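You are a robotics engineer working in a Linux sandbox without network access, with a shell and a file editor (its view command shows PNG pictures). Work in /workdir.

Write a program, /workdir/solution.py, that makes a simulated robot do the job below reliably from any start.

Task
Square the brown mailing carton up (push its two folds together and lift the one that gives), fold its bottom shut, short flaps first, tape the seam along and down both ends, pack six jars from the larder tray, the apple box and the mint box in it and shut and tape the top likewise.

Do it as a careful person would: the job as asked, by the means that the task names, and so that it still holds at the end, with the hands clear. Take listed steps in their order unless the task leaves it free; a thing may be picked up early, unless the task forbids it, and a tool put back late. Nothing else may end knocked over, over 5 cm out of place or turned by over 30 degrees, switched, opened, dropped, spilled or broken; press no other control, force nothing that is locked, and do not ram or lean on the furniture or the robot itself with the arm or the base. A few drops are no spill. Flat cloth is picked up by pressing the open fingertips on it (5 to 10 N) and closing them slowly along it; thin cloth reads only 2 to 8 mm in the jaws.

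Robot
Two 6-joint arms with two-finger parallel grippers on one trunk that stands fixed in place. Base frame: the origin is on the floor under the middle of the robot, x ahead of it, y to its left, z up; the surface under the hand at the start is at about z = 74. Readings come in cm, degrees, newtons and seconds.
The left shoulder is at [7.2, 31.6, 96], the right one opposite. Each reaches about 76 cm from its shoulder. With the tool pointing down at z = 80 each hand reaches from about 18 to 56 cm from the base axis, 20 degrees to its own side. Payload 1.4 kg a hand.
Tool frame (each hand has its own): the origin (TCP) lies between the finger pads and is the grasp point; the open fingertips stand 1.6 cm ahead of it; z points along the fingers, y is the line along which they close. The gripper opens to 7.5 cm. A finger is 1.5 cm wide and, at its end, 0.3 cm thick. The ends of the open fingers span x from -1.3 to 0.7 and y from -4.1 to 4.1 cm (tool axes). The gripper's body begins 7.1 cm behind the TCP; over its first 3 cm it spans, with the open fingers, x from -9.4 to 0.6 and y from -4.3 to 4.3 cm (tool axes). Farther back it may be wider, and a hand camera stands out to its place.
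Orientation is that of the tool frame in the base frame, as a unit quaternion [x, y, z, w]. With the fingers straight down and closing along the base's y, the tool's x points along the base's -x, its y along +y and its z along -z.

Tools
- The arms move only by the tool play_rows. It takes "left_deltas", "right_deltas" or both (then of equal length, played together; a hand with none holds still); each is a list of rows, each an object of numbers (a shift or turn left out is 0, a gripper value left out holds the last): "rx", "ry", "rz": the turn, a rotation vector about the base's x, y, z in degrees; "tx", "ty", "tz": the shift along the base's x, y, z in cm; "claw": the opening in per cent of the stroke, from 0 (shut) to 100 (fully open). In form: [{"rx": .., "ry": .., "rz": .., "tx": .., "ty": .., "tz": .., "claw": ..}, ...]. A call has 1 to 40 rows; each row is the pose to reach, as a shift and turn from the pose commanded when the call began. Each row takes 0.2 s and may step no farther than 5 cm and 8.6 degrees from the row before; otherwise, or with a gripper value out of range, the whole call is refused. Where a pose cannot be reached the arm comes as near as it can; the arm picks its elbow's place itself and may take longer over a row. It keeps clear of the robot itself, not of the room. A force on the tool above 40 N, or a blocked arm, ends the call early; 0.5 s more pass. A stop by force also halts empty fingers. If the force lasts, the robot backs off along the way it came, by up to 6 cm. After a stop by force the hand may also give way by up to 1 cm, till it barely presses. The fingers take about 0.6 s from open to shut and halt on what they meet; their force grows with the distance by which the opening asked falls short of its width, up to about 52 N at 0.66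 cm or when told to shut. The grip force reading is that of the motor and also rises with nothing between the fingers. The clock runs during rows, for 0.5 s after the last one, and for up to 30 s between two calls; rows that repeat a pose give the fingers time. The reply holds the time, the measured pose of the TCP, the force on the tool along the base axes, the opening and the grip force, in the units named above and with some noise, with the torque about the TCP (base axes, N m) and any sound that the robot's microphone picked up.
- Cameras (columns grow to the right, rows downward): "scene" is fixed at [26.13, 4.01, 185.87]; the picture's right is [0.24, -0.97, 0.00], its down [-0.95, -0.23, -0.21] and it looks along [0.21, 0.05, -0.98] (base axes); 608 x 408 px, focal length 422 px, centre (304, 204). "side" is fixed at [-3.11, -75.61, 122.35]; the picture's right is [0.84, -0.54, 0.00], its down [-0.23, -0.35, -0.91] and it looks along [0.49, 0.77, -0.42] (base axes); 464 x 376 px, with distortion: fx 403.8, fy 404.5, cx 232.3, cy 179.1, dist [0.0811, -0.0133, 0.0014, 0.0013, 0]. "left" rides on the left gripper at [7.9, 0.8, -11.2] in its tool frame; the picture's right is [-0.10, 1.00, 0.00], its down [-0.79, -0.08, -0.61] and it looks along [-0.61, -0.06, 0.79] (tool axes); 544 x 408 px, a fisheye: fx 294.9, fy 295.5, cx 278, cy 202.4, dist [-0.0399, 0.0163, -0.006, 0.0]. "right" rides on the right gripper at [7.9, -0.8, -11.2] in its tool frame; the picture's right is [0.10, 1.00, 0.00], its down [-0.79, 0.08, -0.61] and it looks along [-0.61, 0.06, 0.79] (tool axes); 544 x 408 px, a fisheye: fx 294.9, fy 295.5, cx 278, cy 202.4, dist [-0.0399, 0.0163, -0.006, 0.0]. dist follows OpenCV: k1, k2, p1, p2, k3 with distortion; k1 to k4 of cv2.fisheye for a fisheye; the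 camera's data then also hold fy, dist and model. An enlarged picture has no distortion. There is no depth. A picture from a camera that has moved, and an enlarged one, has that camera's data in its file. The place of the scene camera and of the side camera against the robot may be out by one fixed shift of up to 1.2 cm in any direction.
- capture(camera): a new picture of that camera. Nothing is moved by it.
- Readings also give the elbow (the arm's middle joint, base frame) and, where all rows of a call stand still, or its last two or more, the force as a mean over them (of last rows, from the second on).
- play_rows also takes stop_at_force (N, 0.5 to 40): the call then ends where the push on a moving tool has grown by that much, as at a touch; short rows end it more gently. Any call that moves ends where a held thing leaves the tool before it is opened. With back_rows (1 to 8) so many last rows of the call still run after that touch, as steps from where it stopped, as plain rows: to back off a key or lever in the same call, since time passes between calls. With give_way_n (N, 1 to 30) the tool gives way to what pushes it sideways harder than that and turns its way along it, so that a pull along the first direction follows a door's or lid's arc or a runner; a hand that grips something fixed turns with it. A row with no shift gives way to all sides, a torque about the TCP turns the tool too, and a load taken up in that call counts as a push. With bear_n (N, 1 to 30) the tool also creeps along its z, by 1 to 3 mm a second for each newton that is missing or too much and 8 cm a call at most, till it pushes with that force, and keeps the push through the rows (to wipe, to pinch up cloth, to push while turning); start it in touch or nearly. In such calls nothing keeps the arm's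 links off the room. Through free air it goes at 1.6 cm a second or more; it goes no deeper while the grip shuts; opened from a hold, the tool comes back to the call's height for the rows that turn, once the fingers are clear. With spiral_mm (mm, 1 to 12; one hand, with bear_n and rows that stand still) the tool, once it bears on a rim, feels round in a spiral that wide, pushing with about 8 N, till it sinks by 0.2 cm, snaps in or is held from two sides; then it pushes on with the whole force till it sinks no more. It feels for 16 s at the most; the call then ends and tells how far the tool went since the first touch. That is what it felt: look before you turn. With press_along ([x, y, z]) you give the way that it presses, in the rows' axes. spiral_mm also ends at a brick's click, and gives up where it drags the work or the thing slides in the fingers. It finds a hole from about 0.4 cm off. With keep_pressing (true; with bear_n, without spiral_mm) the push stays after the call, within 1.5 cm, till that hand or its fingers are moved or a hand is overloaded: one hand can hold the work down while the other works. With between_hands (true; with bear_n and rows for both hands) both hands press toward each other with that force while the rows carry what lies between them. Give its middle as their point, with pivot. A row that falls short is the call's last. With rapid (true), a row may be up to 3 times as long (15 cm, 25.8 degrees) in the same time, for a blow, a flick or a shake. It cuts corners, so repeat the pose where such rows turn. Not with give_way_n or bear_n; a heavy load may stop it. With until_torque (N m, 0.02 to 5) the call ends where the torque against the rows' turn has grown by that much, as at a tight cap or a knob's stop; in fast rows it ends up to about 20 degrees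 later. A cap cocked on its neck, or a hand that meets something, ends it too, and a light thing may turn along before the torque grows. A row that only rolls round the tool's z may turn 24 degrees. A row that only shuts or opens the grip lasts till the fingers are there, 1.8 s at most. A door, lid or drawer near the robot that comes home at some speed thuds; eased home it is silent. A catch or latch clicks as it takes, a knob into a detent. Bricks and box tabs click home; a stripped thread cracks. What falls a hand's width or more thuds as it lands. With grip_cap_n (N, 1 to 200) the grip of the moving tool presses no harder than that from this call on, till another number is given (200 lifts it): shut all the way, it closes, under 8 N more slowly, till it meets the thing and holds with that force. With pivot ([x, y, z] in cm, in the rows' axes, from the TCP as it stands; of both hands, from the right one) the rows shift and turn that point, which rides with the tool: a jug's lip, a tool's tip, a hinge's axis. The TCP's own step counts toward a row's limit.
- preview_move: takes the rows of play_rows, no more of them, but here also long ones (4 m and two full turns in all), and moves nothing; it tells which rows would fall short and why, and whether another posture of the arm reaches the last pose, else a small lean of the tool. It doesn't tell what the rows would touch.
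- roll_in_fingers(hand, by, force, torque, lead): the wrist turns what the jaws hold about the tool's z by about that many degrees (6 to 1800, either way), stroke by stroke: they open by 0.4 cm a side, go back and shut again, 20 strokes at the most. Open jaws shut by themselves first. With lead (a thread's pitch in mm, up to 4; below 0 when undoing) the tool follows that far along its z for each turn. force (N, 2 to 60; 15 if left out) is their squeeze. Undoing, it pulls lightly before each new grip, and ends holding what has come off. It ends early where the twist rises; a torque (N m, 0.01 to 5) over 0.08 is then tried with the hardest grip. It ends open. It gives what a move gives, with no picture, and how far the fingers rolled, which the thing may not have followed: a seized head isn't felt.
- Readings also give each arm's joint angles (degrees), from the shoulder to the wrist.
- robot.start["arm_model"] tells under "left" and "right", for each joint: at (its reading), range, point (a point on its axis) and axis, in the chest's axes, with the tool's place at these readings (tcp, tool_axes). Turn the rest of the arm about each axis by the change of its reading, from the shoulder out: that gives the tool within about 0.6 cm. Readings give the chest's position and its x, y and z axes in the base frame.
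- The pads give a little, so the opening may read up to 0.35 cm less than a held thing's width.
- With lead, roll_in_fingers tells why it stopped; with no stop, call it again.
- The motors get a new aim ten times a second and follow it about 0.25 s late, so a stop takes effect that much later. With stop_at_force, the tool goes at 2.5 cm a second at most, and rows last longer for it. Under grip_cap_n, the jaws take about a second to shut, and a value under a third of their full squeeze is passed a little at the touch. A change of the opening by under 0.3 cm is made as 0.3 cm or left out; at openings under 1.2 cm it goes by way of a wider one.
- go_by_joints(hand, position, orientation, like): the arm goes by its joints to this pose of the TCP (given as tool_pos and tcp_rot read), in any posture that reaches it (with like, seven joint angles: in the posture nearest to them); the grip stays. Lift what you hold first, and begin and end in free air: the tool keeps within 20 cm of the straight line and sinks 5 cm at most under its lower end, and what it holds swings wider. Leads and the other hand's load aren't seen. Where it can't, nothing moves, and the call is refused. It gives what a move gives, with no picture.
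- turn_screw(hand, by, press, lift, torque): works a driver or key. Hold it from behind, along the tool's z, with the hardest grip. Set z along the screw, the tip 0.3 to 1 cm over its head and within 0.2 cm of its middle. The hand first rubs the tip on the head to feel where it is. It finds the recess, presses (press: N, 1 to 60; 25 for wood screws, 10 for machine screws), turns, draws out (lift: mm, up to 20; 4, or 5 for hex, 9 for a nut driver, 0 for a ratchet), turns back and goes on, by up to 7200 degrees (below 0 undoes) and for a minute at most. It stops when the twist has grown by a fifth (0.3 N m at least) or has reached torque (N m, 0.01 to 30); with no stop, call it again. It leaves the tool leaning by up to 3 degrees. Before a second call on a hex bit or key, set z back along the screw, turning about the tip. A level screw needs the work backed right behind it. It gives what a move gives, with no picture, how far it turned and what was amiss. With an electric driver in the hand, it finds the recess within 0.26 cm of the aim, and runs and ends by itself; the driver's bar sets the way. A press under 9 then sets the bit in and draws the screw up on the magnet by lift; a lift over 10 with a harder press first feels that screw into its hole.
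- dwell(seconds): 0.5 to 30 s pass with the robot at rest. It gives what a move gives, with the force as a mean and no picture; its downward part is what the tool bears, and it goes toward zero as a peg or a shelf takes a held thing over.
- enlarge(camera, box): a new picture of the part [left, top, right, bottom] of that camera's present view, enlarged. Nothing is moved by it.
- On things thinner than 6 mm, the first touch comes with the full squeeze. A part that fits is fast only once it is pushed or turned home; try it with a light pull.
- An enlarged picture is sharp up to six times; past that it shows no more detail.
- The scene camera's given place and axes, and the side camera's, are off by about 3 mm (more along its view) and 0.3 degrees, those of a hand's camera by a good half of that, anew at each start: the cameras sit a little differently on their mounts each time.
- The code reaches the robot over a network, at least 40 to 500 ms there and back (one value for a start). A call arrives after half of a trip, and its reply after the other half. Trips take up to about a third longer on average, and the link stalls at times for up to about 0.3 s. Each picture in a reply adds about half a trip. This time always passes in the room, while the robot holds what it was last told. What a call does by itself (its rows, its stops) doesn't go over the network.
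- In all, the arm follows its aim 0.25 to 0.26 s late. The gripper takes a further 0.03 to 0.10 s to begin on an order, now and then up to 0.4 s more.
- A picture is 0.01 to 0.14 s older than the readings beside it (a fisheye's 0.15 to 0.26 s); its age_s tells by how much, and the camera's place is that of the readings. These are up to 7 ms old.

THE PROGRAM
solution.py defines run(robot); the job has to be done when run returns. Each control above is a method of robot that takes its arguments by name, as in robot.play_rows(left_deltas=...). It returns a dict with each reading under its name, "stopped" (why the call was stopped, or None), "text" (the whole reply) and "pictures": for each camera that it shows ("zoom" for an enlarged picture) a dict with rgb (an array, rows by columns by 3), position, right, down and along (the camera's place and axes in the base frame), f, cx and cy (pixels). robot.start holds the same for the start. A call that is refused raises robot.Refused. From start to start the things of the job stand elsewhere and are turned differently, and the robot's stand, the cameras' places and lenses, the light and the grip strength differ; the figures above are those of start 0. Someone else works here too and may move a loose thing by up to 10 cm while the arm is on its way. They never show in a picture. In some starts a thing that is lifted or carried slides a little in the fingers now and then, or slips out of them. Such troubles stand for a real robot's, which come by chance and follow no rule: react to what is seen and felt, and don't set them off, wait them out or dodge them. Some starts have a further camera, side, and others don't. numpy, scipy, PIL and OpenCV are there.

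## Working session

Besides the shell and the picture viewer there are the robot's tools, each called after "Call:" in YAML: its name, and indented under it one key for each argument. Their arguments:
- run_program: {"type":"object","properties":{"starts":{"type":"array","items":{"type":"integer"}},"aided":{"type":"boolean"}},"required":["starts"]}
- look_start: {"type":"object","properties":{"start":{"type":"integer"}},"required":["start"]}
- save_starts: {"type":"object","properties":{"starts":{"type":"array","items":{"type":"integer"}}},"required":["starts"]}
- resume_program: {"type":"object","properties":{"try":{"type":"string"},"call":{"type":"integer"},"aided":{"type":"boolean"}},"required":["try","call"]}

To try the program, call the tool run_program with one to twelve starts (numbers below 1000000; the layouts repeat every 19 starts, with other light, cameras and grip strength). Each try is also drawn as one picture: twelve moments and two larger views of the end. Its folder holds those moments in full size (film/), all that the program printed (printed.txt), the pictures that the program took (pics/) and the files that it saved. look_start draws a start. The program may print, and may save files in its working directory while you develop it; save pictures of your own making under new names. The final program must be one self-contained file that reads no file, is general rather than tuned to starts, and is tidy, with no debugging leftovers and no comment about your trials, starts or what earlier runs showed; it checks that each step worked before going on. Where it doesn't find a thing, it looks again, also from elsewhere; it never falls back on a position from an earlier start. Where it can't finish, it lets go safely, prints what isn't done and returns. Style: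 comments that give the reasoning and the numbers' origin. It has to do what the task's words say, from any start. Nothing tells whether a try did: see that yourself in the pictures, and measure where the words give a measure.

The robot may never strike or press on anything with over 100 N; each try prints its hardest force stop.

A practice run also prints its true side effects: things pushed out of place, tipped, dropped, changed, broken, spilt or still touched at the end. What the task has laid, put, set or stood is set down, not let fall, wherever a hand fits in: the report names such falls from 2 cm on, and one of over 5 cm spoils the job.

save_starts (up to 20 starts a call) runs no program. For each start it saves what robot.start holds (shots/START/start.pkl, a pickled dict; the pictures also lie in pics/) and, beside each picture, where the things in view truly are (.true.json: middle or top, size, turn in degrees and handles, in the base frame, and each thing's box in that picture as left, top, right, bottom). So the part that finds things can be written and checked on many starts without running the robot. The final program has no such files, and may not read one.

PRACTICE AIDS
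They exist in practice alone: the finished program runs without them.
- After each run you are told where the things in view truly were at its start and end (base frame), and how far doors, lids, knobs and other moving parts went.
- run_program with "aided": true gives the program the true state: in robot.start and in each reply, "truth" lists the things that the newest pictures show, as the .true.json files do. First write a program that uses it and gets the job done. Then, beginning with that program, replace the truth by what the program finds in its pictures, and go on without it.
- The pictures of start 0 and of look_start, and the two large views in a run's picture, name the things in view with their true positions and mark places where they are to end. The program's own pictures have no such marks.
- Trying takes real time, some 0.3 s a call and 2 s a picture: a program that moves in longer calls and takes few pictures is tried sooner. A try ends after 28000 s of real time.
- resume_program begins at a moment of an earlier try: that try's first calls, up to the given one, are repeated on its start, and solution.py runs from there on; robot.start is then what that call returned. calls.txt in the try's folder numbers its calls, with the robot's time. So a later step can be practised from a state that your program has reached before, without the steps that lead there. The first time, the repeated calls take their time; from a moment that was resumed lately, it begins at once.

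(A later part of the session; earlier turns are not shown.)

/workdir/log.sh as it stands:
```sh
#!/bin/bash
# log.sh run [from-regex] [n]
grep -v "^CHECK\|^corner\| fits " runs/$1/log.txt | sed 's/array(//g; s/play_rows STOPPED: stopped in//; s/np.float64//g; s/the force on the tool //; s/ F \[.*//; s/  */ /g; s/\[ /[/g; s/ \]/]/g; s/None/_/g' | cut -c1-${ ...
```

```bash
cd /workdir && cat src/e_world.py | sed -n 95,313p; cat src/e_xfit.py src/f_plan.py
```

```text
    def carried(self, grip):
        """That includes 30 degrees of droop."""
        return placed(grip.inv(), np.vstack([self.balls, self.shape(Pose().turned(EY, 30, grip.p))[::2]]))

    def grips(self):
        """Where it lies at first, it can only be reached with the camera toward the handle's end."""
        return [Pose((-3.4, 0, z), rot(EX, roll) @ down(0, lean)) for roll in (0, 20, -20) for z in (-0.7, 0.2)
                for lean in (25, 12, 38, 50)] + [TAPE_GRIP]


# The carton's frame lies under its middle, z toward the flaps that are worked on, x toward the left arm.
# The flaps are named by the way they face; FIRST and SECOND are the long ones in the order of folding.
NEAR, FAR, FIRST, SECOND = range(4)
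FACING = (EX, -EX, -EY, EY)
HALF_LONG, HALF_WIDE, HINGE_TO_EDGE = (LONG + CARD) / 2, (WIDE + CARD) / 2, 7.6
# Height of the long flaps' hinges with the carton on its open flaps, and on its shut bottom; the short ones' lie 0.4 lower.
ON_FLAPS, ON_BOTTOM, FLOOR = 17.2, 9.8, 0.75


def flap_frame(flap, height, angle):
    """At the middle of a flap's hinge: x out of its outer face, z toward its free edge. Upright is 0 degrees, shut 90."""
    out, short = FACING[flap], flap in (NEAR, FAR)
    along = np.cross(EZ, out)
    hinge = out * (HALF_LONG if short else HALF_WIDE) + (height - 0.4 * short) * EZ
    return Pose(hinge, np.column_stack([out, along, EZ])).turned(along, -angle)


def on_flap(flap, height, angle, radius, shift=0.0):
    return flap_frame(flap, height, angle)(CARD / 2, 0, radius) + shift


class Carton:
    """The opened carton; skew is the angle by which its walls are out of square."""

    def __init__(self, pose, height, angles=(0, 0, 0, 0), skew=0.0, taped=False):
        self.pose, self.height, self.angles, self.skew, self.taped = pose, height, list(angles), skew, taped

    @property
    def lying(self):
        return self.pose.R[2, 2] < 0.5

    @property
    def middle(self):
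        return self.pose(0, 0, self.height - DEEP / 2)

    def changed(self, pose=None, skew=None, flap=None, angle=None):
        angles = [angle if k == flap else a for k, a in enumerate(self.angles)]
        return Carton(pose or self.pose, self.height, angles, self.skew if skew is None else skew, self.taped)

    def released(self):
        """With neither hand nor tape on them, flaps spring back to some 55 degrees; a long one keeps the short ones down."""
        angles = [a if k < FIRST and self.angles[FIRST] > 30 else min(a, 55) for k, a in enumerate(self.angles)]
        return Carton(self.pose, self.height, angles, self.skew)

    def panels(self):
        """The four walls and the four flaps, each as its frame (see flap_frame), half width and length."""
        sin, cos = level(self.skew)[1::-1]
        along, across = WIDE / 2 * sin, WIDE / 2 * (1 - cos)
        sheared = [Pose(across * EY).turned(EZ, self.skew, LONG / 2 * FACING[k] + across * EY) for k in (NEAR, FAR)]
        sheared += [Pose((along, 2 * across, 0)), Pose((-along, 0, 0))]
        walls = [(k, 180, ((WIDE, LONG)[k >= FIRST] + CARD * cos) / 2, self.height - 0.4 * (k < FIRST)) for k in range(4)]
        flaps = [(k, a, (7.2, LONG / 2)[k >= FIRST], HINGE_TO_EDGE) for k, a in enumerate(self.angles)]
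        return [(self.pose @ sheared[k] @ flap_frame(k, self.height, a), half, length) for k, a, half, length in walls + flaps]

    def distance(self, balls):
        return min(Block(frame @ Pose((0, 0, length / 2)), (CARD, 2 * half, length)).distance(balls) for frame, half, length in self.panels())


# Squaring, in the flat carton's frame. The lower long wall stays on the bench; the short wall to its right swings up.
LEFT_STOP, RIGHT_LIFT = vec(-0.3, -0.3, 1.6), vec(-0.3, -STROKE / 2, 1.6)
SWING_Y = FLAT_LONG / 2 - LONG
FLAT = 2        # degrees at which the short walls of the flat carton stand


def drag(side, rise=0.0):
    """Shut fingertips on top of the flat carton; leaning, they reach further."""
    return tip_at(vec(-2, 11 * hand_sign(side), 1.0 + rise), down(0, 20, -30 * hand_sign(side)))


def left_stop(apart=0.0, rise=0.0):
    """The shut left fingers stand on the bench at the left fold, leaning out so that the wall can rise past them."""
    return tip_at(vec(-2, FLAT_LONG / 2 + apart, 0.33 + rise), rot(EX, -30) @ down(), LEFT_STOP)


def right_lift(angle, apart=0.0, rise=0.0):
    """The outer right finger's inner face on the right fold, with the short wall raised to this angle."""
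    fold = vec(-2, SWING_Y, 0.23 + rise) + rot(EX, -angle) @ vec(0, -WIDE, 0) - apart * EY
    return tip_at(fold, rot(EX, 14 + angle / 6) @ down(), RIGHT_LIFT)


def right_straddle(angle, lean=12, drop=1.45):
    """The right hand astride the upper right corner: one finger beside the short wall, the other on top of the carton."""
    a = math.radians(angle)
    corner = vec(-2, SWING_Y - WIDE * math.cos(a), 0.7 + WIDE * math.sin(a))
    point = corner + vec(0, drop / math.tan(a) - CARD / math.sin(a), -drop)
    return tip_at(point, rot(EY, -22) @ rot(EX, lean) @ down(), RIGHT_LIFT)


def tube(flat, angle):
    """The carton that lay flat there, its bottom flaps toward the robot, with its short walls raised to this angle."""
    middle = vec(FLAT_WIDE / 2, SWING_Y + LONG / 2 - WIDE / 2 * math.cos(math.radians(angle)), WIDE / 2 + CARD)
    return Carton(flat @ Pose(middle, np.column_stack([EY, -EZ, -EX])), ON_FLAPS, skew=angle - 90)


SLANTS = (42, 36, 48, 30, 54)


def flap_hold(height, slant, bend):
    """The left hand on the upper long flap. It comes in at a slant and bends the flap out, as a level wrist is out of reach."""
    hold = Pose((0.5, -HALF_WIDE, height + 5.9), tool_axes(rot(EY, slant) @ -EZ, EX))
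    return hold.turned(EX, bend, vec(0, -HALF_WIDE, height))


def raising(carton, goal, slant):
    """The left hand's way from the carton as it lies or stands to where it is to stand; the carton keeps 2 cm above the bench."""
    tall, start = carton.height + HINGE_TO_EDGE, carton.pose
    middle, hull = vec(0, 0, tall / 2), brick((-11, -7.85, 0), (11, 7.85, tall))
    turn, path = wrap(heading(goal.R[:, 0]) - heading(start.R[:, 0])), []
    for t in np.linspace(0, 1, 13):
        R = rot(EZ, t * turn) @ start.R @ rot(EX, 90 * t * carton.lying)
        pose = tip_at((1 - t) * start(middle) + t * goal(middle), R, middle)
        pose = pose.shifted((TABLE + 2 * min(1, 8 * t) - pose(hull)[:, 2].min()) * EZ)
        path.append(pose @ flap_hold(carton.height, slant, (18 - 8 * t) * carton.lying))
    return path


# Folding, in the carton's frame. The empty carton weighs 1 N and a flap resists with 3 to 4 N, so every
# push on a flap has to point mostly downward, or the carton slides or tips.
TIP_EDGE = vec(0.3, 0, 1.6)
FORK_X = {FIRST: 8.2, SECOND: 6.5}


def short_fold(flap, height, angle):
    """The nearly level backs of the shut right fingers on a short flap's edge; late in the fold, their tips on its face."""
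    R = rot(EX, -14 if flap == FAR else -8) @ down(heading(-FACING[flap]), -30)
    up_the_back = np.interp(angle, [0, 45, 65, 75], [3, 2.4, 2, 0])
    point = on_flap(flap, height, angle, np.interp(angle, [65, 75], [HINGE_TO_EDGE, 5.6]), -0.5 * EY)
    return tip_at(point, R, vec(-0.5, 0, 1.6) + up_the_back * vec(-0.69, 0, -0.72))


def bar(height, rise):
    """The right hand laid on its back: fingertips and heel, 11 cm apart, hold both short flaps down."""
    return tip_at(vec(5.8, 2.8, height - 0.22 + rise), rot(EX, -2 * max(rise - 2, 0)) @ down(180, -35), vec(-0.5, 0, 1.6))


def fork(flap, height, angle, wider=0.0):
    """The left hand astride a long flap, and its opening. The outer pad bears on the edge, where it does not slip,
    and the inner fingertip keeps it there; then the hand stands up and opens, so that both tips end on the lid."""
    out = FACING[flap]
    axis = np.cross(out, EZ)
    if flap == FIRST:
        gap = np.interp(angle, [0, 10, 20, 30, 40, 52, 62, 72, 82, 90], [3.1, 2.25, 1.65, 1.2, 0.8, 0.8, 1.7, 2.6, 3.1, 3.3])
    else:
        gap = np.interp(angle, [0, 20, 40, 52, 62, 72, 90], [3.6, 2.6, 2.0, 2.0, 3.4, 4.8, 4.8])
    roll = np.interp(angle, [0, 52, 62, 72, 82, 90], [50, 50, 44, 22, 8, 0])
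    R = rot(axis, roll) @ down(180, 58)
    depth = np.interp(angle, [0, 40, 60, 80], [1.8, 1.6, 1.6, 1.9])
    point = on_flap(flap, height, angle, HINGE_TO_EDGE, FORK_X[flap] * EX) - depth * rot(axis, max(angle, roll)) @ EZ
    return tip_at(point, R, vec(0.5, np.sign(out @ R[:, 1]) * (gap + wider) / 2, 1.6)), gap + wider


def pin(height):
    """The shut right fingers on the first long flap."""
    return tip_at(on_flap(FIRST, height, 90, 5.8, -2 * EX), down(-90, 18), TIP_EDGE)


def corner_holds(height):
    """The left fingers on the lid's near corner. The hand leans far out, so that the forearm passes beside the gun's handle;
    the fingers stay side by side, since the edge of one that lies flat on the lid digs into it."""
    return [tip_at(vec(9.3, -6.3, height + 0.25), rot(level(90 + toward), -lean) @ down(toward + roll), TIP_EDGE)
            for lean, toward, roll in ((55, 140, 30), (60, 140, 15), (64, 130, 15))]


# Only with the camera over the roll can the arm reach all the poses of taping.
TAPE_GRIP = Pose((-1.6, 0, -0.7), down(180))
# The roller's way round the near corner (x, height over the lid, the gun's pitch), clear of the corner itself.
ROUND_CORNER = ((10.3, 1.5, 38), (12.2, 1.5, 44), (13.1, 0.6, 48), (13.1, -1.3, 50))


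def gun_at(height, x, z, pitch, y=0.0):
    """The gun in the carton's frame, by its roller's place over the lid; at no pitch it hangs straight down."""
    R = rot(EY, pitch) @ np.column_stack([-EZ, -EX, EY])
    return tip_at(vec(x, y, height + 0.25 + z), R, ROLLER)


# Where the standing carton's end walls are pinched to lay it down: level with its weight, and 4 cm beside it.
PINCH = vec(0, 4, 10.8)
PINCH_TIPS = dict(left=vec(-0.5, 0, 1.6), right=vec(0.6, 0, 1.6))
PINCH_LYING = PINCH[1] + HALF_WIDE + CARD / 2       # its height when the carton lies
PINCH_CLEAR = 17.5                                  # and when the carton's farthest corner swings 1.5 cm over the bench


def pinch(side, axis, apart=0.0):
    """One corner of a shut hand's tips on an end wall, so that the carton can swing round the axis frame's x."""
    R = down(160, 60) @ rot(EZ, -90) if side == "left" else down(-40, 55) @ rot(EZ, 65)
    return axis @ tip_at((HALF_LONG + CARD / 2 + apart) * hand_sign(side) * EX, R, PINCH_TIPS[side])


def beside_pinch(side, axis):
    pose = pinch(side, axis, 2)
    return pose.shifted(3 * EZ - 5 * pose.R[:, 2])


def laid_down(spot):
    """The taped carton as it lies with its pinched places over this spot, its open flaps toward the robot."""
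    return Carton(spot @ Pose((0, PINCH[2] - ON_BOTTOM - HINGE_TO_EDGE, HALF_WIDE + CARD / 2), np.column_stack([EX, -EZ, EY])), ON_BOTTOM)


# Places in the carton for six jars and then the boxes: x, y, the hand's heading, its lean toward the camera, and the offset
# at which it comes down. They are the outcome of a numerical search for the widest gap, 0.9 cm, that hand and load keep
# on their way down from the flaps and from what is packed before.
Slot = collections.namedtuple("Slot", "x y yaw lean dx dy")
SLOTS = [Slot(*s) for s in (
    (4.3, 4.7, 279, 2, -0.8, -1.2), (7.9, 0.3, 169, 3, -0.6, -0.7), (4.3, -4.4, 133, 10, -1.5, 0.7), (0.9, -0.1, 186, 0, -1.5, 0),
    (-2.0, -4.7, 90, 3, -2.9, 0.9), (-1.5, 4.7, 274, 3, -2.9, -0.9), (-7.7, -2.6, 363, 23, 0.5, 2.0), (-7.2, 4.0, 309, 5, 0.2, -0.6))]


def slot_pose(slot, tall):
    return Pose((slot.x, slot.y, FLOOR + tall), rot(EZ, slot.yaw))


# ----------------------------------------------------------- seeing the carton

class EdgeMap:
    """The straight edges of a picture, as vectors at twice their direction, so that an edge's two senses are one."""

    def __init__(self, view, hidden):
        self.view = view
        c = blur(log_colours(view.rgb), 0.8)
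        # Card and wood differ more in tint than in brightness.
        gy, gx = np.gradient(2 * c - c.mean(-1, keepdims=True), axis=(0, 1))
        xx, yy, xy = (blur((a * b).mean(-1), 1.0) for a, b in ((gx, gx), (gy, gy), (gx, gy)))
        size = np.sqrt(xx + yy) + 1e-6
        shown = (~hidden).astype(np.float32)
        field = np.dstack([yy - xx, -2 * xy]) * (shown / (size * (size + 0.015)))[..., None]
        # Taking off the wider neighbourhood leaves nothing of the wood's grain.
        self.fine, self.coarse = (np.dstack([(blur(field, a) - blur(field, b)) * gain * shown[..., None], shown])
                                  for a, b, gain in ((1.0, 6.0, 1.6), (2.5, 10.0, 2.0)))

    def score(self, points, ways, weights, shifts=np.zeros(3), coarse=False):
        """The length of edge (cm) found at these points, less a fifth of what is in view; one for each shift."""
        step = self.view.pixel(points + 0.1 * ways) - self.view.pixel(points)
        u, v = step.T / (np.linalg.norm(step, axis=1) + 1e-9)
        wanted = np.column_stack([u * u - v * v, 2 * u * v, np.full(len(u), -0.2)]) * weights[:, None]
        found = pick(self.coarse if coarse else self.fine, self.view.pixel(points + shifts[..., None, :]))
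        return (found * wanted).sum((-1, -2))


def carton_lines(carton, panels):
    """The carton's edges as (start, end, plainness, panel); an unbent crease hardly shows."""
    for k, (frame, half, length) in enumerate(panels):
        if k < 4:
            # A wall's frame is that of a flap folded down inside, so its x points inward.
            across = [(-0.1, length, 1.0)] + [(-0.2, DEEP - 0.8 * (k < FIRST), 0.3)] * (carton.height == ON_FLAPS)
        else:
            across = [(0.1, 0, np.interp(abs(carton.angles[k - 4]), [10, 40], [0.3, 1]))]
            across += [(0, length - TAPE_WIDTH / 2, 0.4) if carton.taped and k - 4 >= FIRST else (0, length, 1.0)]
        for x, z, weight in across:
            yield frame(x, -half, z), frame(x, half, z), weight, k
        for y in (-half, half):
            yield frame(0, y, 0), frame(0, y, length), 1.0, k


def carton_edges(carton, eye):
    """Points along the edges that the carton does not itself hide from the eye, their directions and weights (cm as seen)."""
    panels, rows = carton.panels(), []
    for a, b, weight, k in carton_lines(carton, panels):
        size = np.linalg.norm(np.cross(b - a, unit(a + b - 2 * eye)))
        n = math.ceil(size / 0.8)
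        rows.append(np.column_stack([a + np.outer((np.arange(n) + 0.5) / n, b - a), np.tile([*unit(b - a), weight * size / n, k], (n, 1))]))
    rows = np.vstack(rows)
    for k, (frame, half, length) in enumerate(panels):
        p, e = frame.inv()(rows[:, :3]), frame.inv()(eye)
        t = p[:, 0] / (p[:, 0] - e[0] + 1e-9)
        hit = np.abs(p + t[:, None] * (e - p) - (0, 0, length / 2))
        rows = rows[(rows[:, 7] == k) | (np.abs(p[:, 0]) < 0.22) | (t < 0) | (hit[:, 1] > half + 0.1) | (hit[:, 2] > length / 2 + 0.1)]
    points, ways, weights = rows[:, :3], rows[:, 3:6], rows[:, 6]

    # Edges that fall together in the picture share one edge's worth.
    sight = points - eye
    sight /= np.linalg.norm(sight, axis=1, keepdims=True)
    normal = np.cross(sight, ways)
    normal /= np.linalg.norm(normal, axis=1, keepdims=True) + 1e-9
    seen = sight * np.linalg.norm(points.mean(0) - eye)
    i, j = spatial.cKDTree(seen).query_pairs(1.0, output_type="ndarray").T
    apart = seen[i] - seen[j]
    aside = (apart * normal[i]).sum(1)
    along = np.sqrt(np.maximum((apart ** 2).sum(1) - aside ** 2, 0))
    alike = np.maximum(1 - along / 0.8, 0) * np.exp(-(aside / 0.45) ** 2) * (normal[i] * normal[j]).sum(1) ** 8
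    crowd = weights + np.bincount(i, alike * weights[j], len(rows)) + np.bincount(j, alike * weights[i], len(rows))
    return points, ways, weights / np.maximum(crowd / 0.8, 1)


Fit = collections.namedtuple("Fit", "score share carton")


def fit_carton(edges, guess, reach, turn, flaps=(), skews=()):
    """The carton within reach cm and turn degrees of the guess that the edges bear out best, with the length and
    the share of its edges that are found. The named flaps may have any angle, and the walls any of the skews."""
    eye, middle = edges.view.pose.p, guess.middle

    def doubt(c):
        """In cm of edge: what it takes to believe in a change."""
        return (3 * min(np.linalg.norm(c.middle - middle) / 4, 1) + 3 * min(c.pose.gap(guess.pose)[1] / 12, 1)
                + 0.05 * abs(c.skew - guess.skew) + 0.08 * np.minimum(np.abs(np.subtract(c.angles, guess.angles)), 60).sum())

    def score(c):
        return edges.score(*carton_edges(c, eye)) - doubt(c)

    def slide(c, coarse):
        points, ways, weights = carton_edges(c, eye)

        def moved_score(pose):
            move = pose @ Pose(-middle)
            return edges.score(move(points), ways @ move.R.T, weights, coarse=coarse) - doubt(c.changed(move @ c.pose))

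        return c.changed(climb(moved_score, Pose(middle), 0.3 if coarse else 0.15)[0] @ Pose(-middle) @ c.pose)

    def bend(c):
        for flap in flaps:
            c = max((c.changed(flap=flap, angle=a) for a in [c.angles[flap], *range(-24, 109, 4)]), key=score)
        # Of a lying carton mostly the upper wall shows, so that keeps its place.
        shifts = [WIDE / 2 * (level(c.skew) - level(s))[1] * c.lying for s in skews]
        return max([c] + [c.changed(c.pose @ Pose(d * EX), s) for d, s in zip(shifts, skews)], key=score)

    span = np.arange(-reach, reach + 0.01, 0.5)
    shifts = np.stack(np.meshgrid(span, span, [0.0]), -1).reshape(-1, 3)
    trials = []
    for yaw in np.arange(-turn, turn + 0.01, 2.5):
        pose = guess.pose.turned(EZ, yaw, middle)
        scores = edges.score(*(a[::2] for a in carton_edges(guess.changed(pose), eye)), shifts, True)
        trials += [(scores[k], pose.shifted(shifts[k])) for k in np.argsort(-scores)[:8]]
    starts = [guess.pose]
    for _, pose in sorted(trials, key=lambda t: -t[0]):
        if len(starts) < 4 and all(pose.gap(p)[0] > 1.1 or pose.gap(p)[1] > 4 for p in starts[1:]):
            starts.append(pose)
    fits = sorted((slide(slide(guess.changed(pose), True), False) for pose in starts), key=score)
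    found = max((slide(bend(c), False) for c in fits[-2:]), key=score)
    points, ways, weights = carton_edges(found, eye)
    in_view = weights @ pick(edges.fine, edges.view.pixel(points))[:, 2]
    length = edges.score(points, ways, weights)
    return Fit(length, length / (in_view + 5), found)


# ------------------------------------------------------------------ planning

def best(candidates, margins, enough=2.0):
    """The first candidate with enough margin everywhere, or else the one whose least margin is greatest; and that margin."""
    found, most = None, -np.inf
    for candidate in candidates:
        least = np.inf
        for margin in margins(candidate):
            least = min(least, margin)
            if least <= most:
                break
        else:
            found, most = candidate, least
            if most >= enough:
                break
    return found, most


def places(xs, ys, yaws, near):
    """Poses on a grid at the height of a given one, the nearest to it first."""
    poses = [(x, y, yaw) for x in xs for y in ys for yaw in yaws]
    poses.sort(key=lambda p: math.hypot(p[0] - near.p[0], p[1] - near.p[1], wrap(p[2] - heading(near.R[:, 0])) / 4))
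    return (place(*p, near.p[2]) for p in poses)


class Work:
    """The room that a stage of the job takes, in the carton's frame: holds (side, pose, claw), loose shapes, and the
    points that need the bench under them."""

    def __init__(self, holds, shapes, feet):
        self.holds, self.shapes, self.feet = holds, shapes, feet

    def at(self, frame):
        return Work([(s, frame @ p, c) for s, p, c in self.holds], [placed(frame, b) for b in self.shapes], frame(self.feet))


def squaring_work():
    holds = [("left", left_stop(1.2), 0), ("right", right_lift(2, 1.2), 100)] + [("right", right_lift(a), 100) for a in (50, 90)]
    holds += [("right", right_straddle(a), 100) for a in (92, 132)] + [(s, drag(s), 0) for s in SIDES]
    wall = lattice((-FLAT_WIDE / 2, -WIDE, 0), (FLAT_WIDE / 2, 0, 0))
    shapes = [lattice((-FLAT_WIDE / 2, -FLAT_LONG / 2, 0.5), (FLAT_WIDE / 2, FLAT_LONG / 2, 0.5)),
              placed(Pose((0, FLAT_LONG / 2, 0), rot(EX, -135)), wall)]
    return Work(holds, shapes, brick((-6, -FLAT_LONG / 2, 0), (6, FLAT_LONG / 2, 0)))


def raising_work(carton, goal, slant):
    path = raising(carton, goal, slant)
    poses = [path[0].shifted(-5 * path[0].R[:, 2]), *path[::2], goal @ flap_hold(carton.height, slant, 0)]
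    return Work([("left", p, 60) for p in poses], [], [])


def sealing_work(height):
    guns = [gun_at(height, *p) for p in ((-16, -5, -10), (-10, 1.7, 0), (8, 1.2, 25), (12.55, -5, 50), (12.55, -5, 26))]
    holds = [("right", short_fold(f, height, a), 0) for f in (NEAR, FAR) for a in (0, 45, 105)]
    holds += [("left", fork(f, height, a)[0], 60) for f in (FIRST, SECOND) for a in (0, 52, 90)]
    holds += [("right", bar(height, 0), 0), ("right", bar(height, 6), 0), ("right", pin(height), 0)]
    holds += [("right", g @ TAPE_GRIP, 30) for g in guns]
    if height == ON_FLAPS:
        holds += pinch_holds(Pose(PINCH))
    else:
        for k, slot in enumerate(SLOTS):
            hold = slot_pose(slot, JAR_HEIGHT if k < 6 else BOX[2]) @ top_grip(0, slot.lean)
            holds += [("left" if k < 6 else "right", hold.shifted(rise * EZ), 75) for rise in (0, 6)]
    body = lattice((-11.4, -7.9, 0), (11.4, 7.9, height + FLAP), 2.5)
    return Work(holds, [body] + [placed(g, Gun.balls) for g in guns], brick((-7, -3.5, 0), (7, 3.5, 0)) * (1.25 if height == ON_FLAPS else 1))


def pinch_holds(axis):
    raised = Pose((*axis.p[:2], PINCH_CLEAR))
    return [(s, p, 0) for s in SIDES for p in (pinch(s, axis), pinch(s, raised), beside_pinch(s, axis))]


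def laying_work():
    """In the frame of the spot over which the carton is laid down."""
    return Work(pinch_holds(Pose((0, 0, PINCH_LYING))), [lattice((-11.4, -9, 0), (11.4, 15, 18), 2.5)], brick((-8, -6, 0), (8, 3, 0)))
```

```bash
cd /workdir && ./log.sh 064_start42 "===== 1" 45 170; echo; ./log.sh 064_start66 "===== 1" 200 170 | grep "margins\| C \|MISHAP" | cut -c1-100 | head -24
```

```text
===== 1 find room to work in call 35 t 45
[35] 45s margins 2.33 2.09 3.05 3.39 2.57
flat (45.0 -9.0 -20) lane (44.5 -16.5 -15) standing (41.0 -6.0 130) spot (42.0 -6.0 115) upright (40.0 -2.0 130) parking (36.0 -52.0 40) cpu 3
===== 2 move the tape gun aside call 36 t 50
[36] 50s shift tape gun 16 True 2.65 ('right', [38.1, -48.3, 76.9]), [0., 0., 1.]))
[39] 55s search tape gun fisheye moved [0. -0.] up [0. 0. 1.] | true [56.4 -36.3 76.9] yaw -8 tilt 0 err [0.1 -0.4 0.]
===== 3 square the carton up call 50 t 78
[53] 88s C L at (44.8 -9.7 70) moved [-0.7 0. 0.] -0 s 26/0.22 A [0, 0, 0, 0] sk -88 | err [-0.3 -0.7] 0 A [0, 0, 0, 0] sk -88 bad 0.1
[60] 96s C L at (44.4 -15.9 76) moved [0.5 0. 0.2] 1 s 27/0.22 A [0, 0, 0, 0] sk -88 | err [-0.2 -0.7] 0 A [0, 0, 0, 0] sk -88 bad 0.1
[63] 102s C L at (44.6 -15.3 76) moved [0.6 0. 0.] -0 s 31/0.19 A [0, 0, 0, 0] sk -88 | err [-0.1 -0.1] 0 A [0, 0, 0, _] sk -88 bad 0.1
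[76] 118s shrunk {'left': (-0.3613413069299014), 'right': (0.27624659092509773)} 36.55 0.87
[81] 126s C L at (46.5 -8.3 76) moved [-0.2 0. -0.2] -0 s 24/0.25 A [0, 0, 0, 0] sk 0 | err [-0.2 -0.6] 0 A [0, 0, 0, _] sk 0 bad 0.2
[91] 154s C L at (45.6 -10.7 77) moved [-2.6 0. 0.3] 0 s 28/0.23 A [0, 0, 0, 0] sk 0 | err [-0.1 -0.2] -0 A [_, 0, 0, _] sk 2 bad 0.0
===== 4 stand it bottom up call 92 t 159
 [93] LIMIT left room 0.2 at row 20/27 [27.58 4.43 94.79] [57. -21. 175. -51. 89. -76.]
[94] 165s C L at (45.6 -10.7 77) moved [-0. 0. 0.] 0 s 32/0.27 A [0, 0, 0, 0] sk 0 | err [-0.1 -0.2] 0 A [0, 0, 0, 0] sk 2 bad 0.1
[102] 188s C L at (43.2 -4.7 130) moved [-0.4 -2.5 -4.5] 0 s 7/0.06 A [0, 0, 0, 0] sk 0 | err [0. 0.] 0 A [_, 0, _, 0] sk 0 bad 17.0
[103] 188s C L at (43.2 -4.7 130) moved [0. -0. -0.1] 0 s 6/0.05 A [0, 0, 0, 0] sk 0 | err [0. 0.] 0 A [_, 0, _, 0] sk 0 bad 17.0
[103] 188s MISHAP the carton does not stand where it should
[104] 188s C L at (43.2 -4.6 130) moved [0. -0. -0.] 0 s 7/0.06 A [0, 0, 0, 0] sk 0 | err [0. 0.] 0 A [_, 0, _, 0] sk 0 bad 17.0
 [105] row 29 (left hand): passed its limit at 54 N (the reading
[105] 203s MISHAP an arm ran into something
 [110] LIMIT left room -0.1 at row 2/3 [29.82 -8.65 104.92] [80. 28. 103. -37. 177. -65.]
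[112] 215s C L at (38.5 -16.8 136) moved [-6.2 0. 11.5] 6 s 1/0.01 A [0, 0, 0, 0] sk 4 | err [4.5 8.9] -31 A [1, 0, 2, 0] sk -14 bad 17.0
[112] 215s MISHAP cannot make out the carton
[113] 215s C L at (38.5 -16.8 136) moved [-6.2 0. 11.5] 6 s 1/0.01 A [0, 0, 0, 0] sk 4 | err [4.5 8.9] -31 A [1, 0, 2, 0] sk -14 bad 17.0
[113] 215s MISHAP cannot make out the carton
[114] 215s C L at (38.5 -16.8 137) moved [-6.2 0. 11.5] 6 s 0/0.00 A [0, 0, 0, 0] sk 4 | err [4.5 8.9] -30 A [1, 0, 2, 0] sk -14 bad 17.0
[114] 215s MISHAP cannot make out the carton
FAILED 4 stand it bottom up cannot make out the carton
[116] T : C [28.7, -30.2, 86.4] yaw -40 tilt 90; backB=2; frontB=0; frontT=1; leftB=1; rightB=-0; rightW=85
[117] 215s C L at (38.5 -16.8 136) moved [-6.2 0. 11.5] 6 s 1/0.01 A [0, 0, 0, 0] sk 4 | err [4.5 8.9] -31 A [1, 0, 2, 0] sk -14 bad 17.0
[117] 215s MISHAP cannot make out the carton
[117] 215s shift tape gun 13 True 2.65 ('right', [58.2, -37.1, 76.9]), [0., 0., 1.]))
[119] 236s search tape gun fisheye moved [0.2 0.] up [0. 0. 1.] | true [36.6 -49.2 76.9] yaw 40 tilt 0 err [0.4 0. 0.]
[131] 261s search tape gun scene moved [0.3 -0.1] up [0. 0. 1.] 

[41] 48s margins 1.43 1.94 2.34 2.8 2.47
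[59] 112s C L at (48.6 0.5 67) moved [-0.5 0. -0.] -1 s 27/0.24 A [0, 0, 0, 0] sk -88 | err [-0.2 -0
[66] 120s C L at (47.5 -5.9 77) moved [0.1 0. 0.] 2 s 26/0.24 A [0, 0, 0, 0] sk -88 | err [-0.1 -0.2
[69] 126s C L at (47.6 -5.6 77) moved [0.2 0. 0.] 0 s 30/0.23 A [0, 0, 0, 0] sk -88 | err [-0.1 -0.]
[85] 149s C L at (49.4 1.5 78) moved [-0.1 0. -0.2] 1 s 21/0.22 A [0, 0, 0, 0] sk 0 | err [-0.1 -0.3
[95] 178s C L at (49.1 0.2 78) moved [-1.3 0. 0.] 0 s 33/0.22 A [0, 0, 0, 0] sk -16 | err [0.4 1.6] 
[95] 178s MISHAP the carton does not stay square
[96] 178s C L at (49.1 0.3 78) moved [0. 0. -0.] -0 s 32/0.21 A [0, 0, 0, 0] sk -16 | err [0.4 1.6] 
[99] 193s C L at (49.0 0.2 78) moved [-0. 0. 0.] 0 s 30/0.25 A [0, 0, 0, 0] sk -16 | err [0.4 1.6] -
[105] 201s C L at (49.6 2.6 78) moved [0.3 0. -0.] 0 s 19/0.19 A [0, 0, 0, 0] sk 0 | err [0.1 0.7] 1
[115] 230s C L at (49.2 1.3 77) moved [-1.3 0. 0.1] -1 s 29/0.20 A [0, 0, 0, 0] sk 4 | err [-0.1 -0.
[118] 242s C L at (49.2 1.2 77) moved [-0.1 0. -0.] -0 s 31/0.22 A [0, 0, 0, 0] sk 4 | err [-0.1 -0.
[126] 266s C S at (43.7 -4.1 130) moved [0.1 0.4 0.] 0 s 29/0.14 A [0, 0, 0, 0] sk -2 | err [0.1 -0.
[129] 276s C S at (43.6 -4.2 130) moved [-0. 0.1 0.] -0 s 30/0.17 A [0, 0, 0, 0] sk -2 | err [0. -0.
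[133] 286s C S at (43.1 -3.7 131) moved [0.7 0. 0.] 0 s 33/0.21 A [0, 60, 0, 0] sk -2 | err [-0. -0.
[135] 295s C S at (43.1 -3.6 130) moved [0.1 -0.1 0.] -1 s 28/0.21 A [0, 60, 0, 0] sk -2 | err [-0. 
[139] 306s C S at (44.7 -5.0 133) moved [-2.1 -0.3 0.] 3 s 35/0.22 A [60, 60, 0, 0] sk -2 | err [0.1
[141] 308s C S at (44.6 -5.1 134) moved [-0. 0.1 0.] 1 s 38/0.22 A [60, 60, 0, 0] sk -2 | err [0.1 -
[145] 318s C S at (44.6 -5.1 133) moved [-0. 0.1 0.] -1 s 21/0.19 A [95, 95, 0, 0] sk -2 | err [0. -
[150] 326s C S at (44.6 -4.8 135) moved [0.2 -0.2 0.] 2 s 30/0.24 A [95, 95, 52, 0] sk -2 | err [-0.
[153] 334s C S at (44.8 -4.8 137) moved [-0.1 -0.1 0.] 2 s 39/0.29 A [90, 90, 90, 0] sk -2 | err [0.
[159] 343s C S at (44.9 -4.7 137) moved [0. -0.2 0.] -0 s 25/0.21 A [90, 90, 90, 0] sk -2 | err [0.1
[163] 350s C S at (45.6 -3.8 136) moved [0.1 -1.1 0.] -0 s 22/0.21 A [90, 90, 90, 40] sk -2 | err [0
[175] 377s C S at (45.1 -4.2 136) moved [0.1 0.6 0.] -0 s 29/0.25 A [90, 90, 90, 90] sk -2 | err [-0
```

```bash
cd /workdir && cat off.py | head -60; cat evshow.py | head -40; sed -n 1,272p src/dev.py | grep -n "def \|class " 
```

```text
import glob,pickle
OFFLINE=1
for f in sorted(glob.glob('/workdir/src/[a-z]_*.py'))+['/workdir/src/dev.py']: exec(open(f).read())
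np.set_printoptions(precision=2, suppress=True, linewidth=200)
def mkview(d):
    v=View.__new__(View); v.__dict__.update(d); v.pose=Pose(*d['pose']); return v
def save(name, v):
    cv2.imwrite(name, cv2.cvtColor(v.rgb if isinstance(v, View) else v, cv2.COLOR_RGB2BGR))
def loadpic(path):
    import json
    d=json.load(open(path+'.json')); d['rgb']=cv2.cvtColor(cv2.imread(path+'.png'),cv2.COLOR_BGR2RGB); return View(d)
def ortho(v,z,x0,x1,y0,y1,res):
    X,Y=np.meshgrid(np.arange(x1,x0,-res),np.arange(y1,y0,-res),indexing='ij')
    P=np.stack([X,Y,np.full_like(X,z)],-1)
    px=v.pixel(P).astype(np.float32)
    ok=(((P-v.pose.p)@v.pose.R)[...,2]>1)&(px[...,0]>=0)&(px[...,1]>=0)&(px[...,0]<v.rgb.shape[1]-1)&(px[...,1]<v.rgb.shape[0]-1)
    return cv2.remap(v.rgb,px[...,0],px[...,1],cv2.INTER_LINEAR)*ok[...,None].astype(np.uint8),ok
def mkbench(d):
    b=BenchMap.__new__(BenchMap); b.__dict__.update(d); b.pose=Pose(*d['pose']); b.points=grid(Pose((0,0,TABLE)),b.XS,b.YS,b.RES); return b
def benches():
    import json
    for f in sorted(glob.glob('/workdir/runs/005*/data.pkl'))+sorted(glob.glob('/workdir/runs/004*/data.pkl')):
        s=int(f.split('start')[1].split('/')[0]); D=pickle.load(open(f,'rb'))
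        b=mkbench(D['map']) if 'map' in D else BenchMap([mkview(t) for t in D['tiles']])
        yield s,b,json.load(open(f'/workdir/shots/{s%19}/pics/000_scene.true.json'))['things']
def loadsee(path):
    D=pickle.load(open(path+'.pkl','rb')); v=View.__new__(View); v.__dict__.update(_live(D['view'])); v.rgb=cv2.imread(path+'.png')[...,::-1].copy()
    return v,{k:_live(x) for k,x in D.items() if k!='view'}
def drawballs(v,img,balls,col):
    m=np.zeros(img.shape[:2],np.uint8)
    for b in balls: cv2.circle(m,tuple(int(round(c*8)) for c in v.pixel(b[:3])),int(8*b[3]*cm_in_pixels(v,b[:3])),1,-1,shift=3)
    cv2.drawContours(img,cv2.findContours(m,cv2.RETR_LIST,cv2.CHAIN_APPROX_NONE)[0],-1,col,1)
exec(open('/workdir/ev.py').read().split("if __name__")[0])
R={r[0]:r for r in _live(pickle.load(open('ev.pkl','rb')))}; outs=[]
for w in sys.argv[1:]:
    p,kind,g,t,ang,bad,c,s,cpu=next(r for k,r in R.items() if w in k); v,D,_=case(p); img=v.rgb.copy()
    img[hidden_by(v,D['arms'])]//=2
    if t: draw(v,t,img,(0,255,0))
    draw(v,c,img,(255,0,255)); m=v.pixel(g.pose(0,0,g.height-4)).astype(int); x=np.clip(m[0]-204,0,200); outs.append(img[:,x:x+408])
while len(outs)%4 and len(outs)>4: outs.append(outs[0]*0)
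save('v.png',np.vstack([np.hstack(outs[k:k+4]) for k in range(0,len(outs),4)]))
9:def print(*a, **k):
14:def _counted(self, name, **a):
30:def _checked(self, tracks, **o):
37:def show(rig, tag, sides=SIDES):
41:def truth(name, t=None):
43:def tshow(tag=''):
50:def save(name, v):
53:def snap(rig, p, half=22, cams=('scene', 'side'), tag=''):
67:def _plain(o):
74:def _live(o):
81:def checkpoint(job, name):
86:def begin(robot, run=None, name=None, at=None):
105:def jacobian(side, q):
112:def tframe():
115:def theta():
118:def tbox(T=None):
128:def tgun():
131:def wrench(arm):
134:def tall(*words):
137:def tstand():
141:def flaps(which='bottom'):
143:def arm_balls(side, pose, gap):
145:def apart(a, b):
147:def flap_block(S, out, half, z, a):
151:def _apart(self, tracks, **o):
162:def _note(self,*w): print('[%d] %.0fs'%(NCALL[0],Rig.time),*[x.round(2) if isinstance(x,np.ndarray) else round(x,2) if isinstance(x,float) else x for x in w])
165:def tparts(T=None): return {x['name'][len(C_)+1:]:x for x in (Rig.truth if T is None else T) if x['name'].startswith(C_)}
166:def tcarton(c,T=None,off=np.zeros(3)):
182:    def res(v):
186:def ttube(c,T,off):
197:    def make(v): return c.changed(c.pose.shifted(vec(v[0],v[1],0)).turned(EZ,v[2]),skew=c.skew+v[3])
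198:    def res(v):
202:def dump(file,view,**d):
205:def _note2(self,*w):
214:def tthing(job,thing,near):
218:def _search2(self,thing,view,near,half):
226:def gun_sits_right(view,gun):
229:def _pack2(self,side,names,slot):
235:def stages(robot,first=0,last=99,run=None,fix=lambda job:0):
254:def find_ck(robot):
265:def resume(robot,last=99,fix=lambda job:0):
```

View /workdir/runs/064_start42/see102.png

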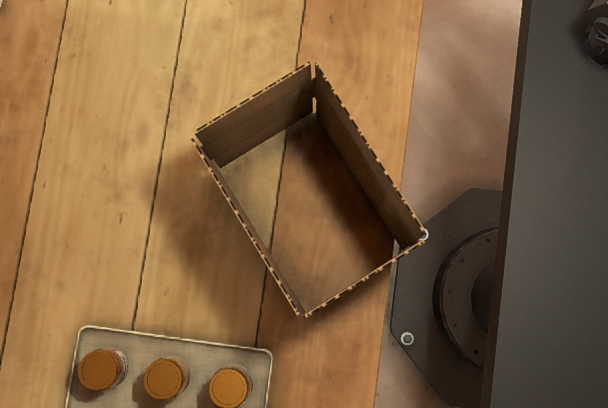

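```bash
cd /workdir && sed -n 160,272p src/dev.py; cat ev.py
```

```text
# ---- whole-job helpers
DRY=bool(os.environ.get('DRY')); AIDED=[True]; NSEE=[0]
def _note(self,*w): print('[%d] %.0fs'%(NCALL[0],Rig.time),*[x.round(2) if isinstance(x,np.ndarray) else round(x,2) if isinstance(x,float) else x for x in w])
Bench.note=_note
C_='brown mailing carton'
def tparts(T=None): return {x['name'][len(C_)+1:]:x for x in (Rig.truth if T is None else T) if x['name'].startswith(C_)}
def tcarton(c,T=None,off=np.zeros(3)):
    """true pose (fitted to the truth's centres and hinges), flap angles (None where unknown) and misfit of a carton"""
    T=tparts(T); up=c.height==ON_BOTTOM; which,other=('top','bottom') if up else ('bottom','top')
    names=['left','right']+(['front','back'] if up else ['back','front'])
    ang=[T[n+' '+which+' flap']['now'] if n+' '+which+' flap' in T else None for n in names]
    th=[x['now'] if 'back' not in k else 180-x['now'] for k,x in T.items() if 'wall' in k]; th=[x['now'] if 'left' not in k else 180-x['now'] for k,x in T.items() if 'wall' in k]
    skew=(90-th[0]) if th else 0.0; pts=[]; dirs=[]
    for k,n in enumerate(names):
        b=FACING[k]*(HALF_LONG if k<2 else HALF_WIDE)+(k>=2)*HALF_WIDE*math.sin(math.radians(skew))*(-EX if n=='back' else EX)*1.0
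        for key,f,z in ((n+' '+which+' flap','pivot',c.height-.4*(k<2)),(n+' '+other+' flap','pivot',c.height-DEEP+.4*(k<2)),(n+' wall' if n!='front' else '','centre',c.height-DEEP/2)):
            if key in T:
                pts.append((b+z*EZ,np.array(T[key][f])+off))
                if k>=2 and f=='pivot': dirs.append(heading(T[key]['axis']))
    if '' in T: dirs.append(T['']['yaw'] if abs(c.pose.R[2,2])>.5 else T['']['yaw'])
    if not pts: return None,ang,skew,0
    A,B=map(np.array,zip(*pts)); h0=heading(c.pose.R[:,0])
    def res(v):
        P=c.pose.shifted(vec(v[0],v[1],0)).turned(EZ,v[2]); return np.r_[(P(A)-B).ravel(),[wrap(h0+v[2]-d,180)/5 for d in dirs[:1] if abs(wrap(h0-d,180))<40],v[2]*.001]
    r=optimize.least_squares(res,np.zeros(3)); v=r.x
    return c.pose.shifted(vec(v[0],v[1],0)).turned(EZ,v[2]),ang,skew,float(np.abs(r.fun).max())
def ttube(c,T,off):
    """truth for any state: fits pose and skew to the hinge middles and wall middles"""
    P=tparts(T); up=c.height==ON_BOTTOM; which,other=('top','bottom') if up else ('bottom','top'); names=['left','right']+(['front','back'] if up else ['back','front'])
    ang=[P[n+' '+which+' flap']['now'] if n+' '+which+' flap' in P else None for n in names]
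    pts=[];dirs=[]
    for k,n in enumerate(names):
        for key,f,z in ((n+' '+which+' flap','pivot',0),(n+' '+other+' flap','pivot',DEEP-.8*(k<2)),(n+' wall' if n!='front' else '','centre',DEEP/2-.4*(k<2))):
            if key in P:
                pts.append((k,z,np.array(P[key][f])+off))
                if f=='pivot' and abs(P[key]['axis'][2])<.5: dirs.append((k,heading(P[key]['axis'])))
    if not pts: return None,ang,0
    def make(v): return c.changed(c.pose.shifted(vec(v[0],v[1],0)).turned(EZ,v[2]),skew=c.skew+v[3])
    def res(v):
        W=make(v).panels(); return np.r_[np.ravel([W[k][0](0,0,z)-p for k,z,p in pts]),[wrap(heading(W[k][0].R[:,1])-d,180)/5 for k,d in dirs],v[2]*.002,v[3]*.002]
    r=optimize.least_squares(res,np.zeros(4)); t=make(r.x); t.angles=[a if b is None else b for a,b in zip(c.angles,ang)]
    return t,ang,float(np.abs(r.fun).max())
def dump(file,view,**d):
    cv2.imwrite(file+'.png',view.rgb[...,::-1])
    pickle.dump(dict(view=_plain({k:x for k,x in view.__dict__.items() if k not in ('rgb','points','seen')}),truth=Rig.truth,**_plain(d)),open(file+'.pkl','wb'))
def _note2(self,*w):
    if w[0]!='fit': return _note(self,*w)
    view,fit=w[1:]; c=fit.carton; g=self.carton; d=g.pose.R.T@(c.middle-g.middle); o=''
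    dump('see%03d'%NCALL[0],view,guess=g,fit=c,off=self.off,arms=self.rig.arms)
    if AIDED[0]:
        t,ang,bad=ttube(c,None,self.off)
        if t is not None: o='| err %s %.0f A %s sk %.0f bad %.1f'%((c.middle-t.middle)[:2].round(1),wrap(heading(c.pose.R[:,0])-heading(t.pose.R[:,0])),[None if a is None else round(a) for a in ang],t.skew,bad)
    _note(self,'C %s%s at (%.1f %.1f %.0f) moved %s %.0f s %.0f/%.2f A %s sk %.0f'%('L' if c.lying else 'SU'[c.height==ON_BOTTOM],'T'*c.taped,*c.middle[:2],heading(c.pose.R[:,0]),d.round(1),wrap(heading(c.pose.R[:,0])-heading(g.pose.R[:,0])),fit.score,fit.share,[round(a) for a in c.angles],c.skew),o)
Bench.note=_note2; Bench.off=np.zeros(3)
def tthing(job,thing,near):
    n='red tape gun' if isinstance(thing,Gun) else 'jar' if isinstance(thing,Jar) else thing.name
    return min(truth(n),key=lambda t:np.linalg.norm(t['centre']+job.off-near),default=None)
_search=Bench.search
def _search2(self,thing,view,near,half):
    r=_search(self,thing,view,near,half); mid=vec(2.33,1.62,0) if isinstance(thing,Gun) else thing.middle
    t=tthing(self,thing,(r or thing.pose)(mid)) if AIDED[0] else None
    dump('find%03d'%NCALL[0],view,name=thing.name,near=near,half=half,things=self.things,true=t,off=self.off,corner=self.corner)
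    _note(self,'search',thing.name,'F'*thing.fallen,view.model or 'scene','NONE' if r is None else 'moved %s up %s'%((r(mid)-thing.pose(mid))[:2].round(1),r.R[2].round(1)),'' if t is None else '| true %s yaw %.0f tilt %s'%(np.round(t['centre']+self.off,1),t['yaw'],t.get('tilt'))+('' if r is None else ' err %s'%(r(mid)-t['centre']-self.off).round(1)))
    return r
Bench.search=_search2
_fhg=gun_sits_right
def gun_sits_right(view,gun):
    dump('held%03d'%NCALL[0],view,gun=gun); return _fhg(view,gun)
_pack=Job.pack
def _pack2(self,side,names,slot):
    _pack(self,side,names,slot)
    if DRY or not AIDED[0]: return
    P=self.carton.pose; o=[(np.linalg.norm(P.inv()(t['centre']+self.off)[:2]-slot[:2]),P.inv()(t['centre']+self.off),t) for t in Rig.truth if t['name'] in ('jar',*BOXES)]
    if o: d,p,t=min(o,key=lambda e:e[0]); _note(self,'   true place off',p[:2]-slot[:2],'z',p[2],'tilt',t.get('tilt'))
Job.pack=_pack2
def stages(robot,first=0,last=99,run=None,fix=lambda job:0):
    AIDED[0]='truth' in robot.start
    job=begin(robot,run,str(first-1)) if run else begin(robot)
    fix(job); steps=job.steps()
    for k in range(first,min(last+1,len(steps))):
        print('=====',k,steps[k][0],'call',NCALL[0],'t %.0f'%Rig.time); t0=time.process_time(); STAGE[0]=k
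        try: job.persist(steps[k][1])
        except Failed as e:
            print('FAILED',k,steps[k][0],e)
            if not DRY: snap(job.rig,vec(42,-4,82),half=30); job.give_up()
            return job
        if k==0 and not DRY:
            job.off=np.zeros(3)
            if AIDED[0]: job.off=job.flat.p-(tbox(robot.start['truth']+list(LAST.values()))@Pose((0,-7.55,0))).p
            print('corner',job.corner,'off',job.off,{n:(t.pose.p[:2].round(1).tolist(),round(heading(t.pose.R[:,0]))) for n,t in job.things.items() if isinstance(t,Thing)})
        if k==1: print(*['%s (%.1f %.1f %.0f)'%(n,*p.p[:2],heading(p.R[:,0])) for n in ('flat','lane','standing','spot','upright','parking') for p in [getattr(job,n,None)] if p],'cpu %.0f'%(time.process_time()-t0))
        if not DRY: checkpoint(job,str(k))
    print('DONE up to',k); return job
STAGE=[0]
def find_ck(robot):
    """the newest checkpoint that this resumed start comes from"""
    import glob, re
    t=robot.start['time']; out=[]
    for f in glob.glob('/workdir/runs/*/printed.txt')+glob.glob('/workdir/runs/*/log.txt'):
        for m in re.finditer(r'CHECKPOINT (\d+) call (\d+) time ([\d.]+)',open(f).read()):
            run=f.split('/')[-2]
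            if abs(float(m[3])-t)<3:
                A=pickle.load(open('/workdir/runs/%s/ck_%s.pkl'%(run,m[1]),'rb'))[1][2]['rig'][2]['arms']
                out.append((round(abs(float(m[3])-t)+sum(np.linalg.norm(A[s][2]['read'][2]['p']-robot.start[s+'_tool_pos']) for s in SIDES),2),-int(run[:3]),run,int(m[1])))
    print('RESUME',min(out)); return min(out)[2:]
def resume(robot,last=99,fix=lambda job:0):
    try:
        if robot.start['time']<1: return stages(robot,0,last)
        run,k=find_ck(robot); return stages(robot,k+1,last,run,fix)
    except Exception as e:
        if DRY: raise
        import traceback; print(traceback.format_exc()); print('FAILED crash',repr(e))

"""ev.py pattern [every] : carton fits on the logged looks"""
exec(open('/workdir/off.py').read())
from multiprocessing import Pool
def hidden_by(v,arms): return silhouette(v,np.vstack([a.shape(a.at) for a in arms.values()]),0.5)
def case(p):
    v,D=loadsee(p); g=D['guess']; kind=D['kind']
    g=tube(g,2) if kind=='flat' else tube(*g) if kind=='tube' else Carton(g.pose,g.height,g.angles)
    run,n=p.split('/')[1],int(p.split('/see')[1][:3]); L=open(glob.glob('runs/%s/log.txt'%run)[0] if os.path.exists('runs/%s/log.txt'%run) else 'runs/%s/printed.txt'%run).read()
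    import re
    snaps=[int(m[1]) for m in re.finditer(r'\[(\d+)\] \| heard: .*snap',L)]
    g.taped=kind=='carton' and min(g.angles)>80 and any(0<n-k<28 for k in snaps)
    e=[np.array(m[1].split(','),float) for m in re.finditer(r"search jar \d \w+ .*'err', array\(\[(.*?)\]",L)]
    if len(e)>2: D['off']=D['off']+np.median(e,0)*(1,1,0)
    return v,D,g
def free_flaps(g):
    a=g.angles
    if abs(g.pose.R[2,2])<.5 or g.taped: return ()
    return (2,3) if a[3]>30 else (2,) if a[2]>30 else () if max(a[:2])>90 else (0,1)
def one(p):
    v,D,g=case(p); t,ang,bad=ttube(g,D['truth'],D['off']); t0=time.process_time()
    lying=abs(g.pose.R[2,2])<.5; kind=D['kind']
    E=EdgeMap(v,hidden_by(v,D['arms']))
    c,s=fit_carton(E,g,4,12.5,free_flaps(g),() if kind=='flat' else range(-40,41,2) if kind=='tube' else range(-6,7,2))
    return p,kind,g,t,ang,bad,c,s,time.process_time()-t0
def draw(v,c,img,col):
    for p in v.pixel(carton_edges(c,v.pose.p)[0]): cv2.circle(img,tuple(int(round(x*4)) for x in p),3,col,-1,cv2.LINE_AA,shift=2)
def ref(c): return c.panels()[2][0](0,0,4.8) if abs(c.pose.R[2,2])<.5 else c.pose.p
def err(t,c):
    return np.r_[(t.pose.R.T@(ref(c)-ref(t)))[[0,1] if abs(c.pose.R[2,2])>.5 else [0,2]],wrap(heading(c.pose.R[:,0])-heading(t.pose.R[:,0]))]
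if __name__=='__main__':
    files=sorted(f[:-4] for f in glob.glob('runs/%s.pkl'%sys.argv[1]))[::int(sys.argv[2]) if len(sys.argv)>2 else 1]
    with Pool(2) as P: R=P.map(one,files,4)
    pickle.dump(_plain(R),open('ev.pkl','wb')); E={}
    offs={}
    for p,kind,g,t,ang,bad,c,s,cpu in R:
        if t is not None and bad<.6: offs.setdefault(p.split('/')[1],[]).append(ref(c)-ref(t))
    for p,kind,g,t,ang,bad,c,s,cpu in R:
        if t is None or bad>0.6: continue
        t.pose=t.pose.shifted(np.median(offs[p.split('/')[1]],0)*(1,1,0))
        e=err(t,c); da=[0 if b is None or k not in free_flaps(g) else a-b for k,(a,b) in enumerate(zip(c.angles,ang))]
        key=kind if kind!='carton' else 'lying' if abs(g.pose.R[2,2])<.5 else ('up' if g.height==ON_BOTTOM else 'st')+str(sum(a>40 for a in t.angles))
        E.setdefault(key,[]).append([*e,s])
        if np.abs(e[:2]).max()>.55 or abs(e[2])>2.2 or np.abs(da).max()>18: print(p[5:].replace('start','').split('_')[0]+'_'+p[5:].replace('start','').split('_')[1],key,'e',e.round(1),'prior',err(t,g).round(1),'s %.0f'%s,'A',np.round(c.angles).astype(int),[a if a is None else round(a) for a in ang],'sk',c.skew,round(t.skew))
    for k,e in sorted(E.items()): e=np.array(e); print(k,len(e),'med',np.median(e,0)[:3],'mad',1.5*np.median(np.abs(e-np.median(e,0)),0)[:3],'s',np.percentile(e[:,3],[0,10,50]).round())
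    print('cpu',np.mean([r[-1] for r in R]))
```

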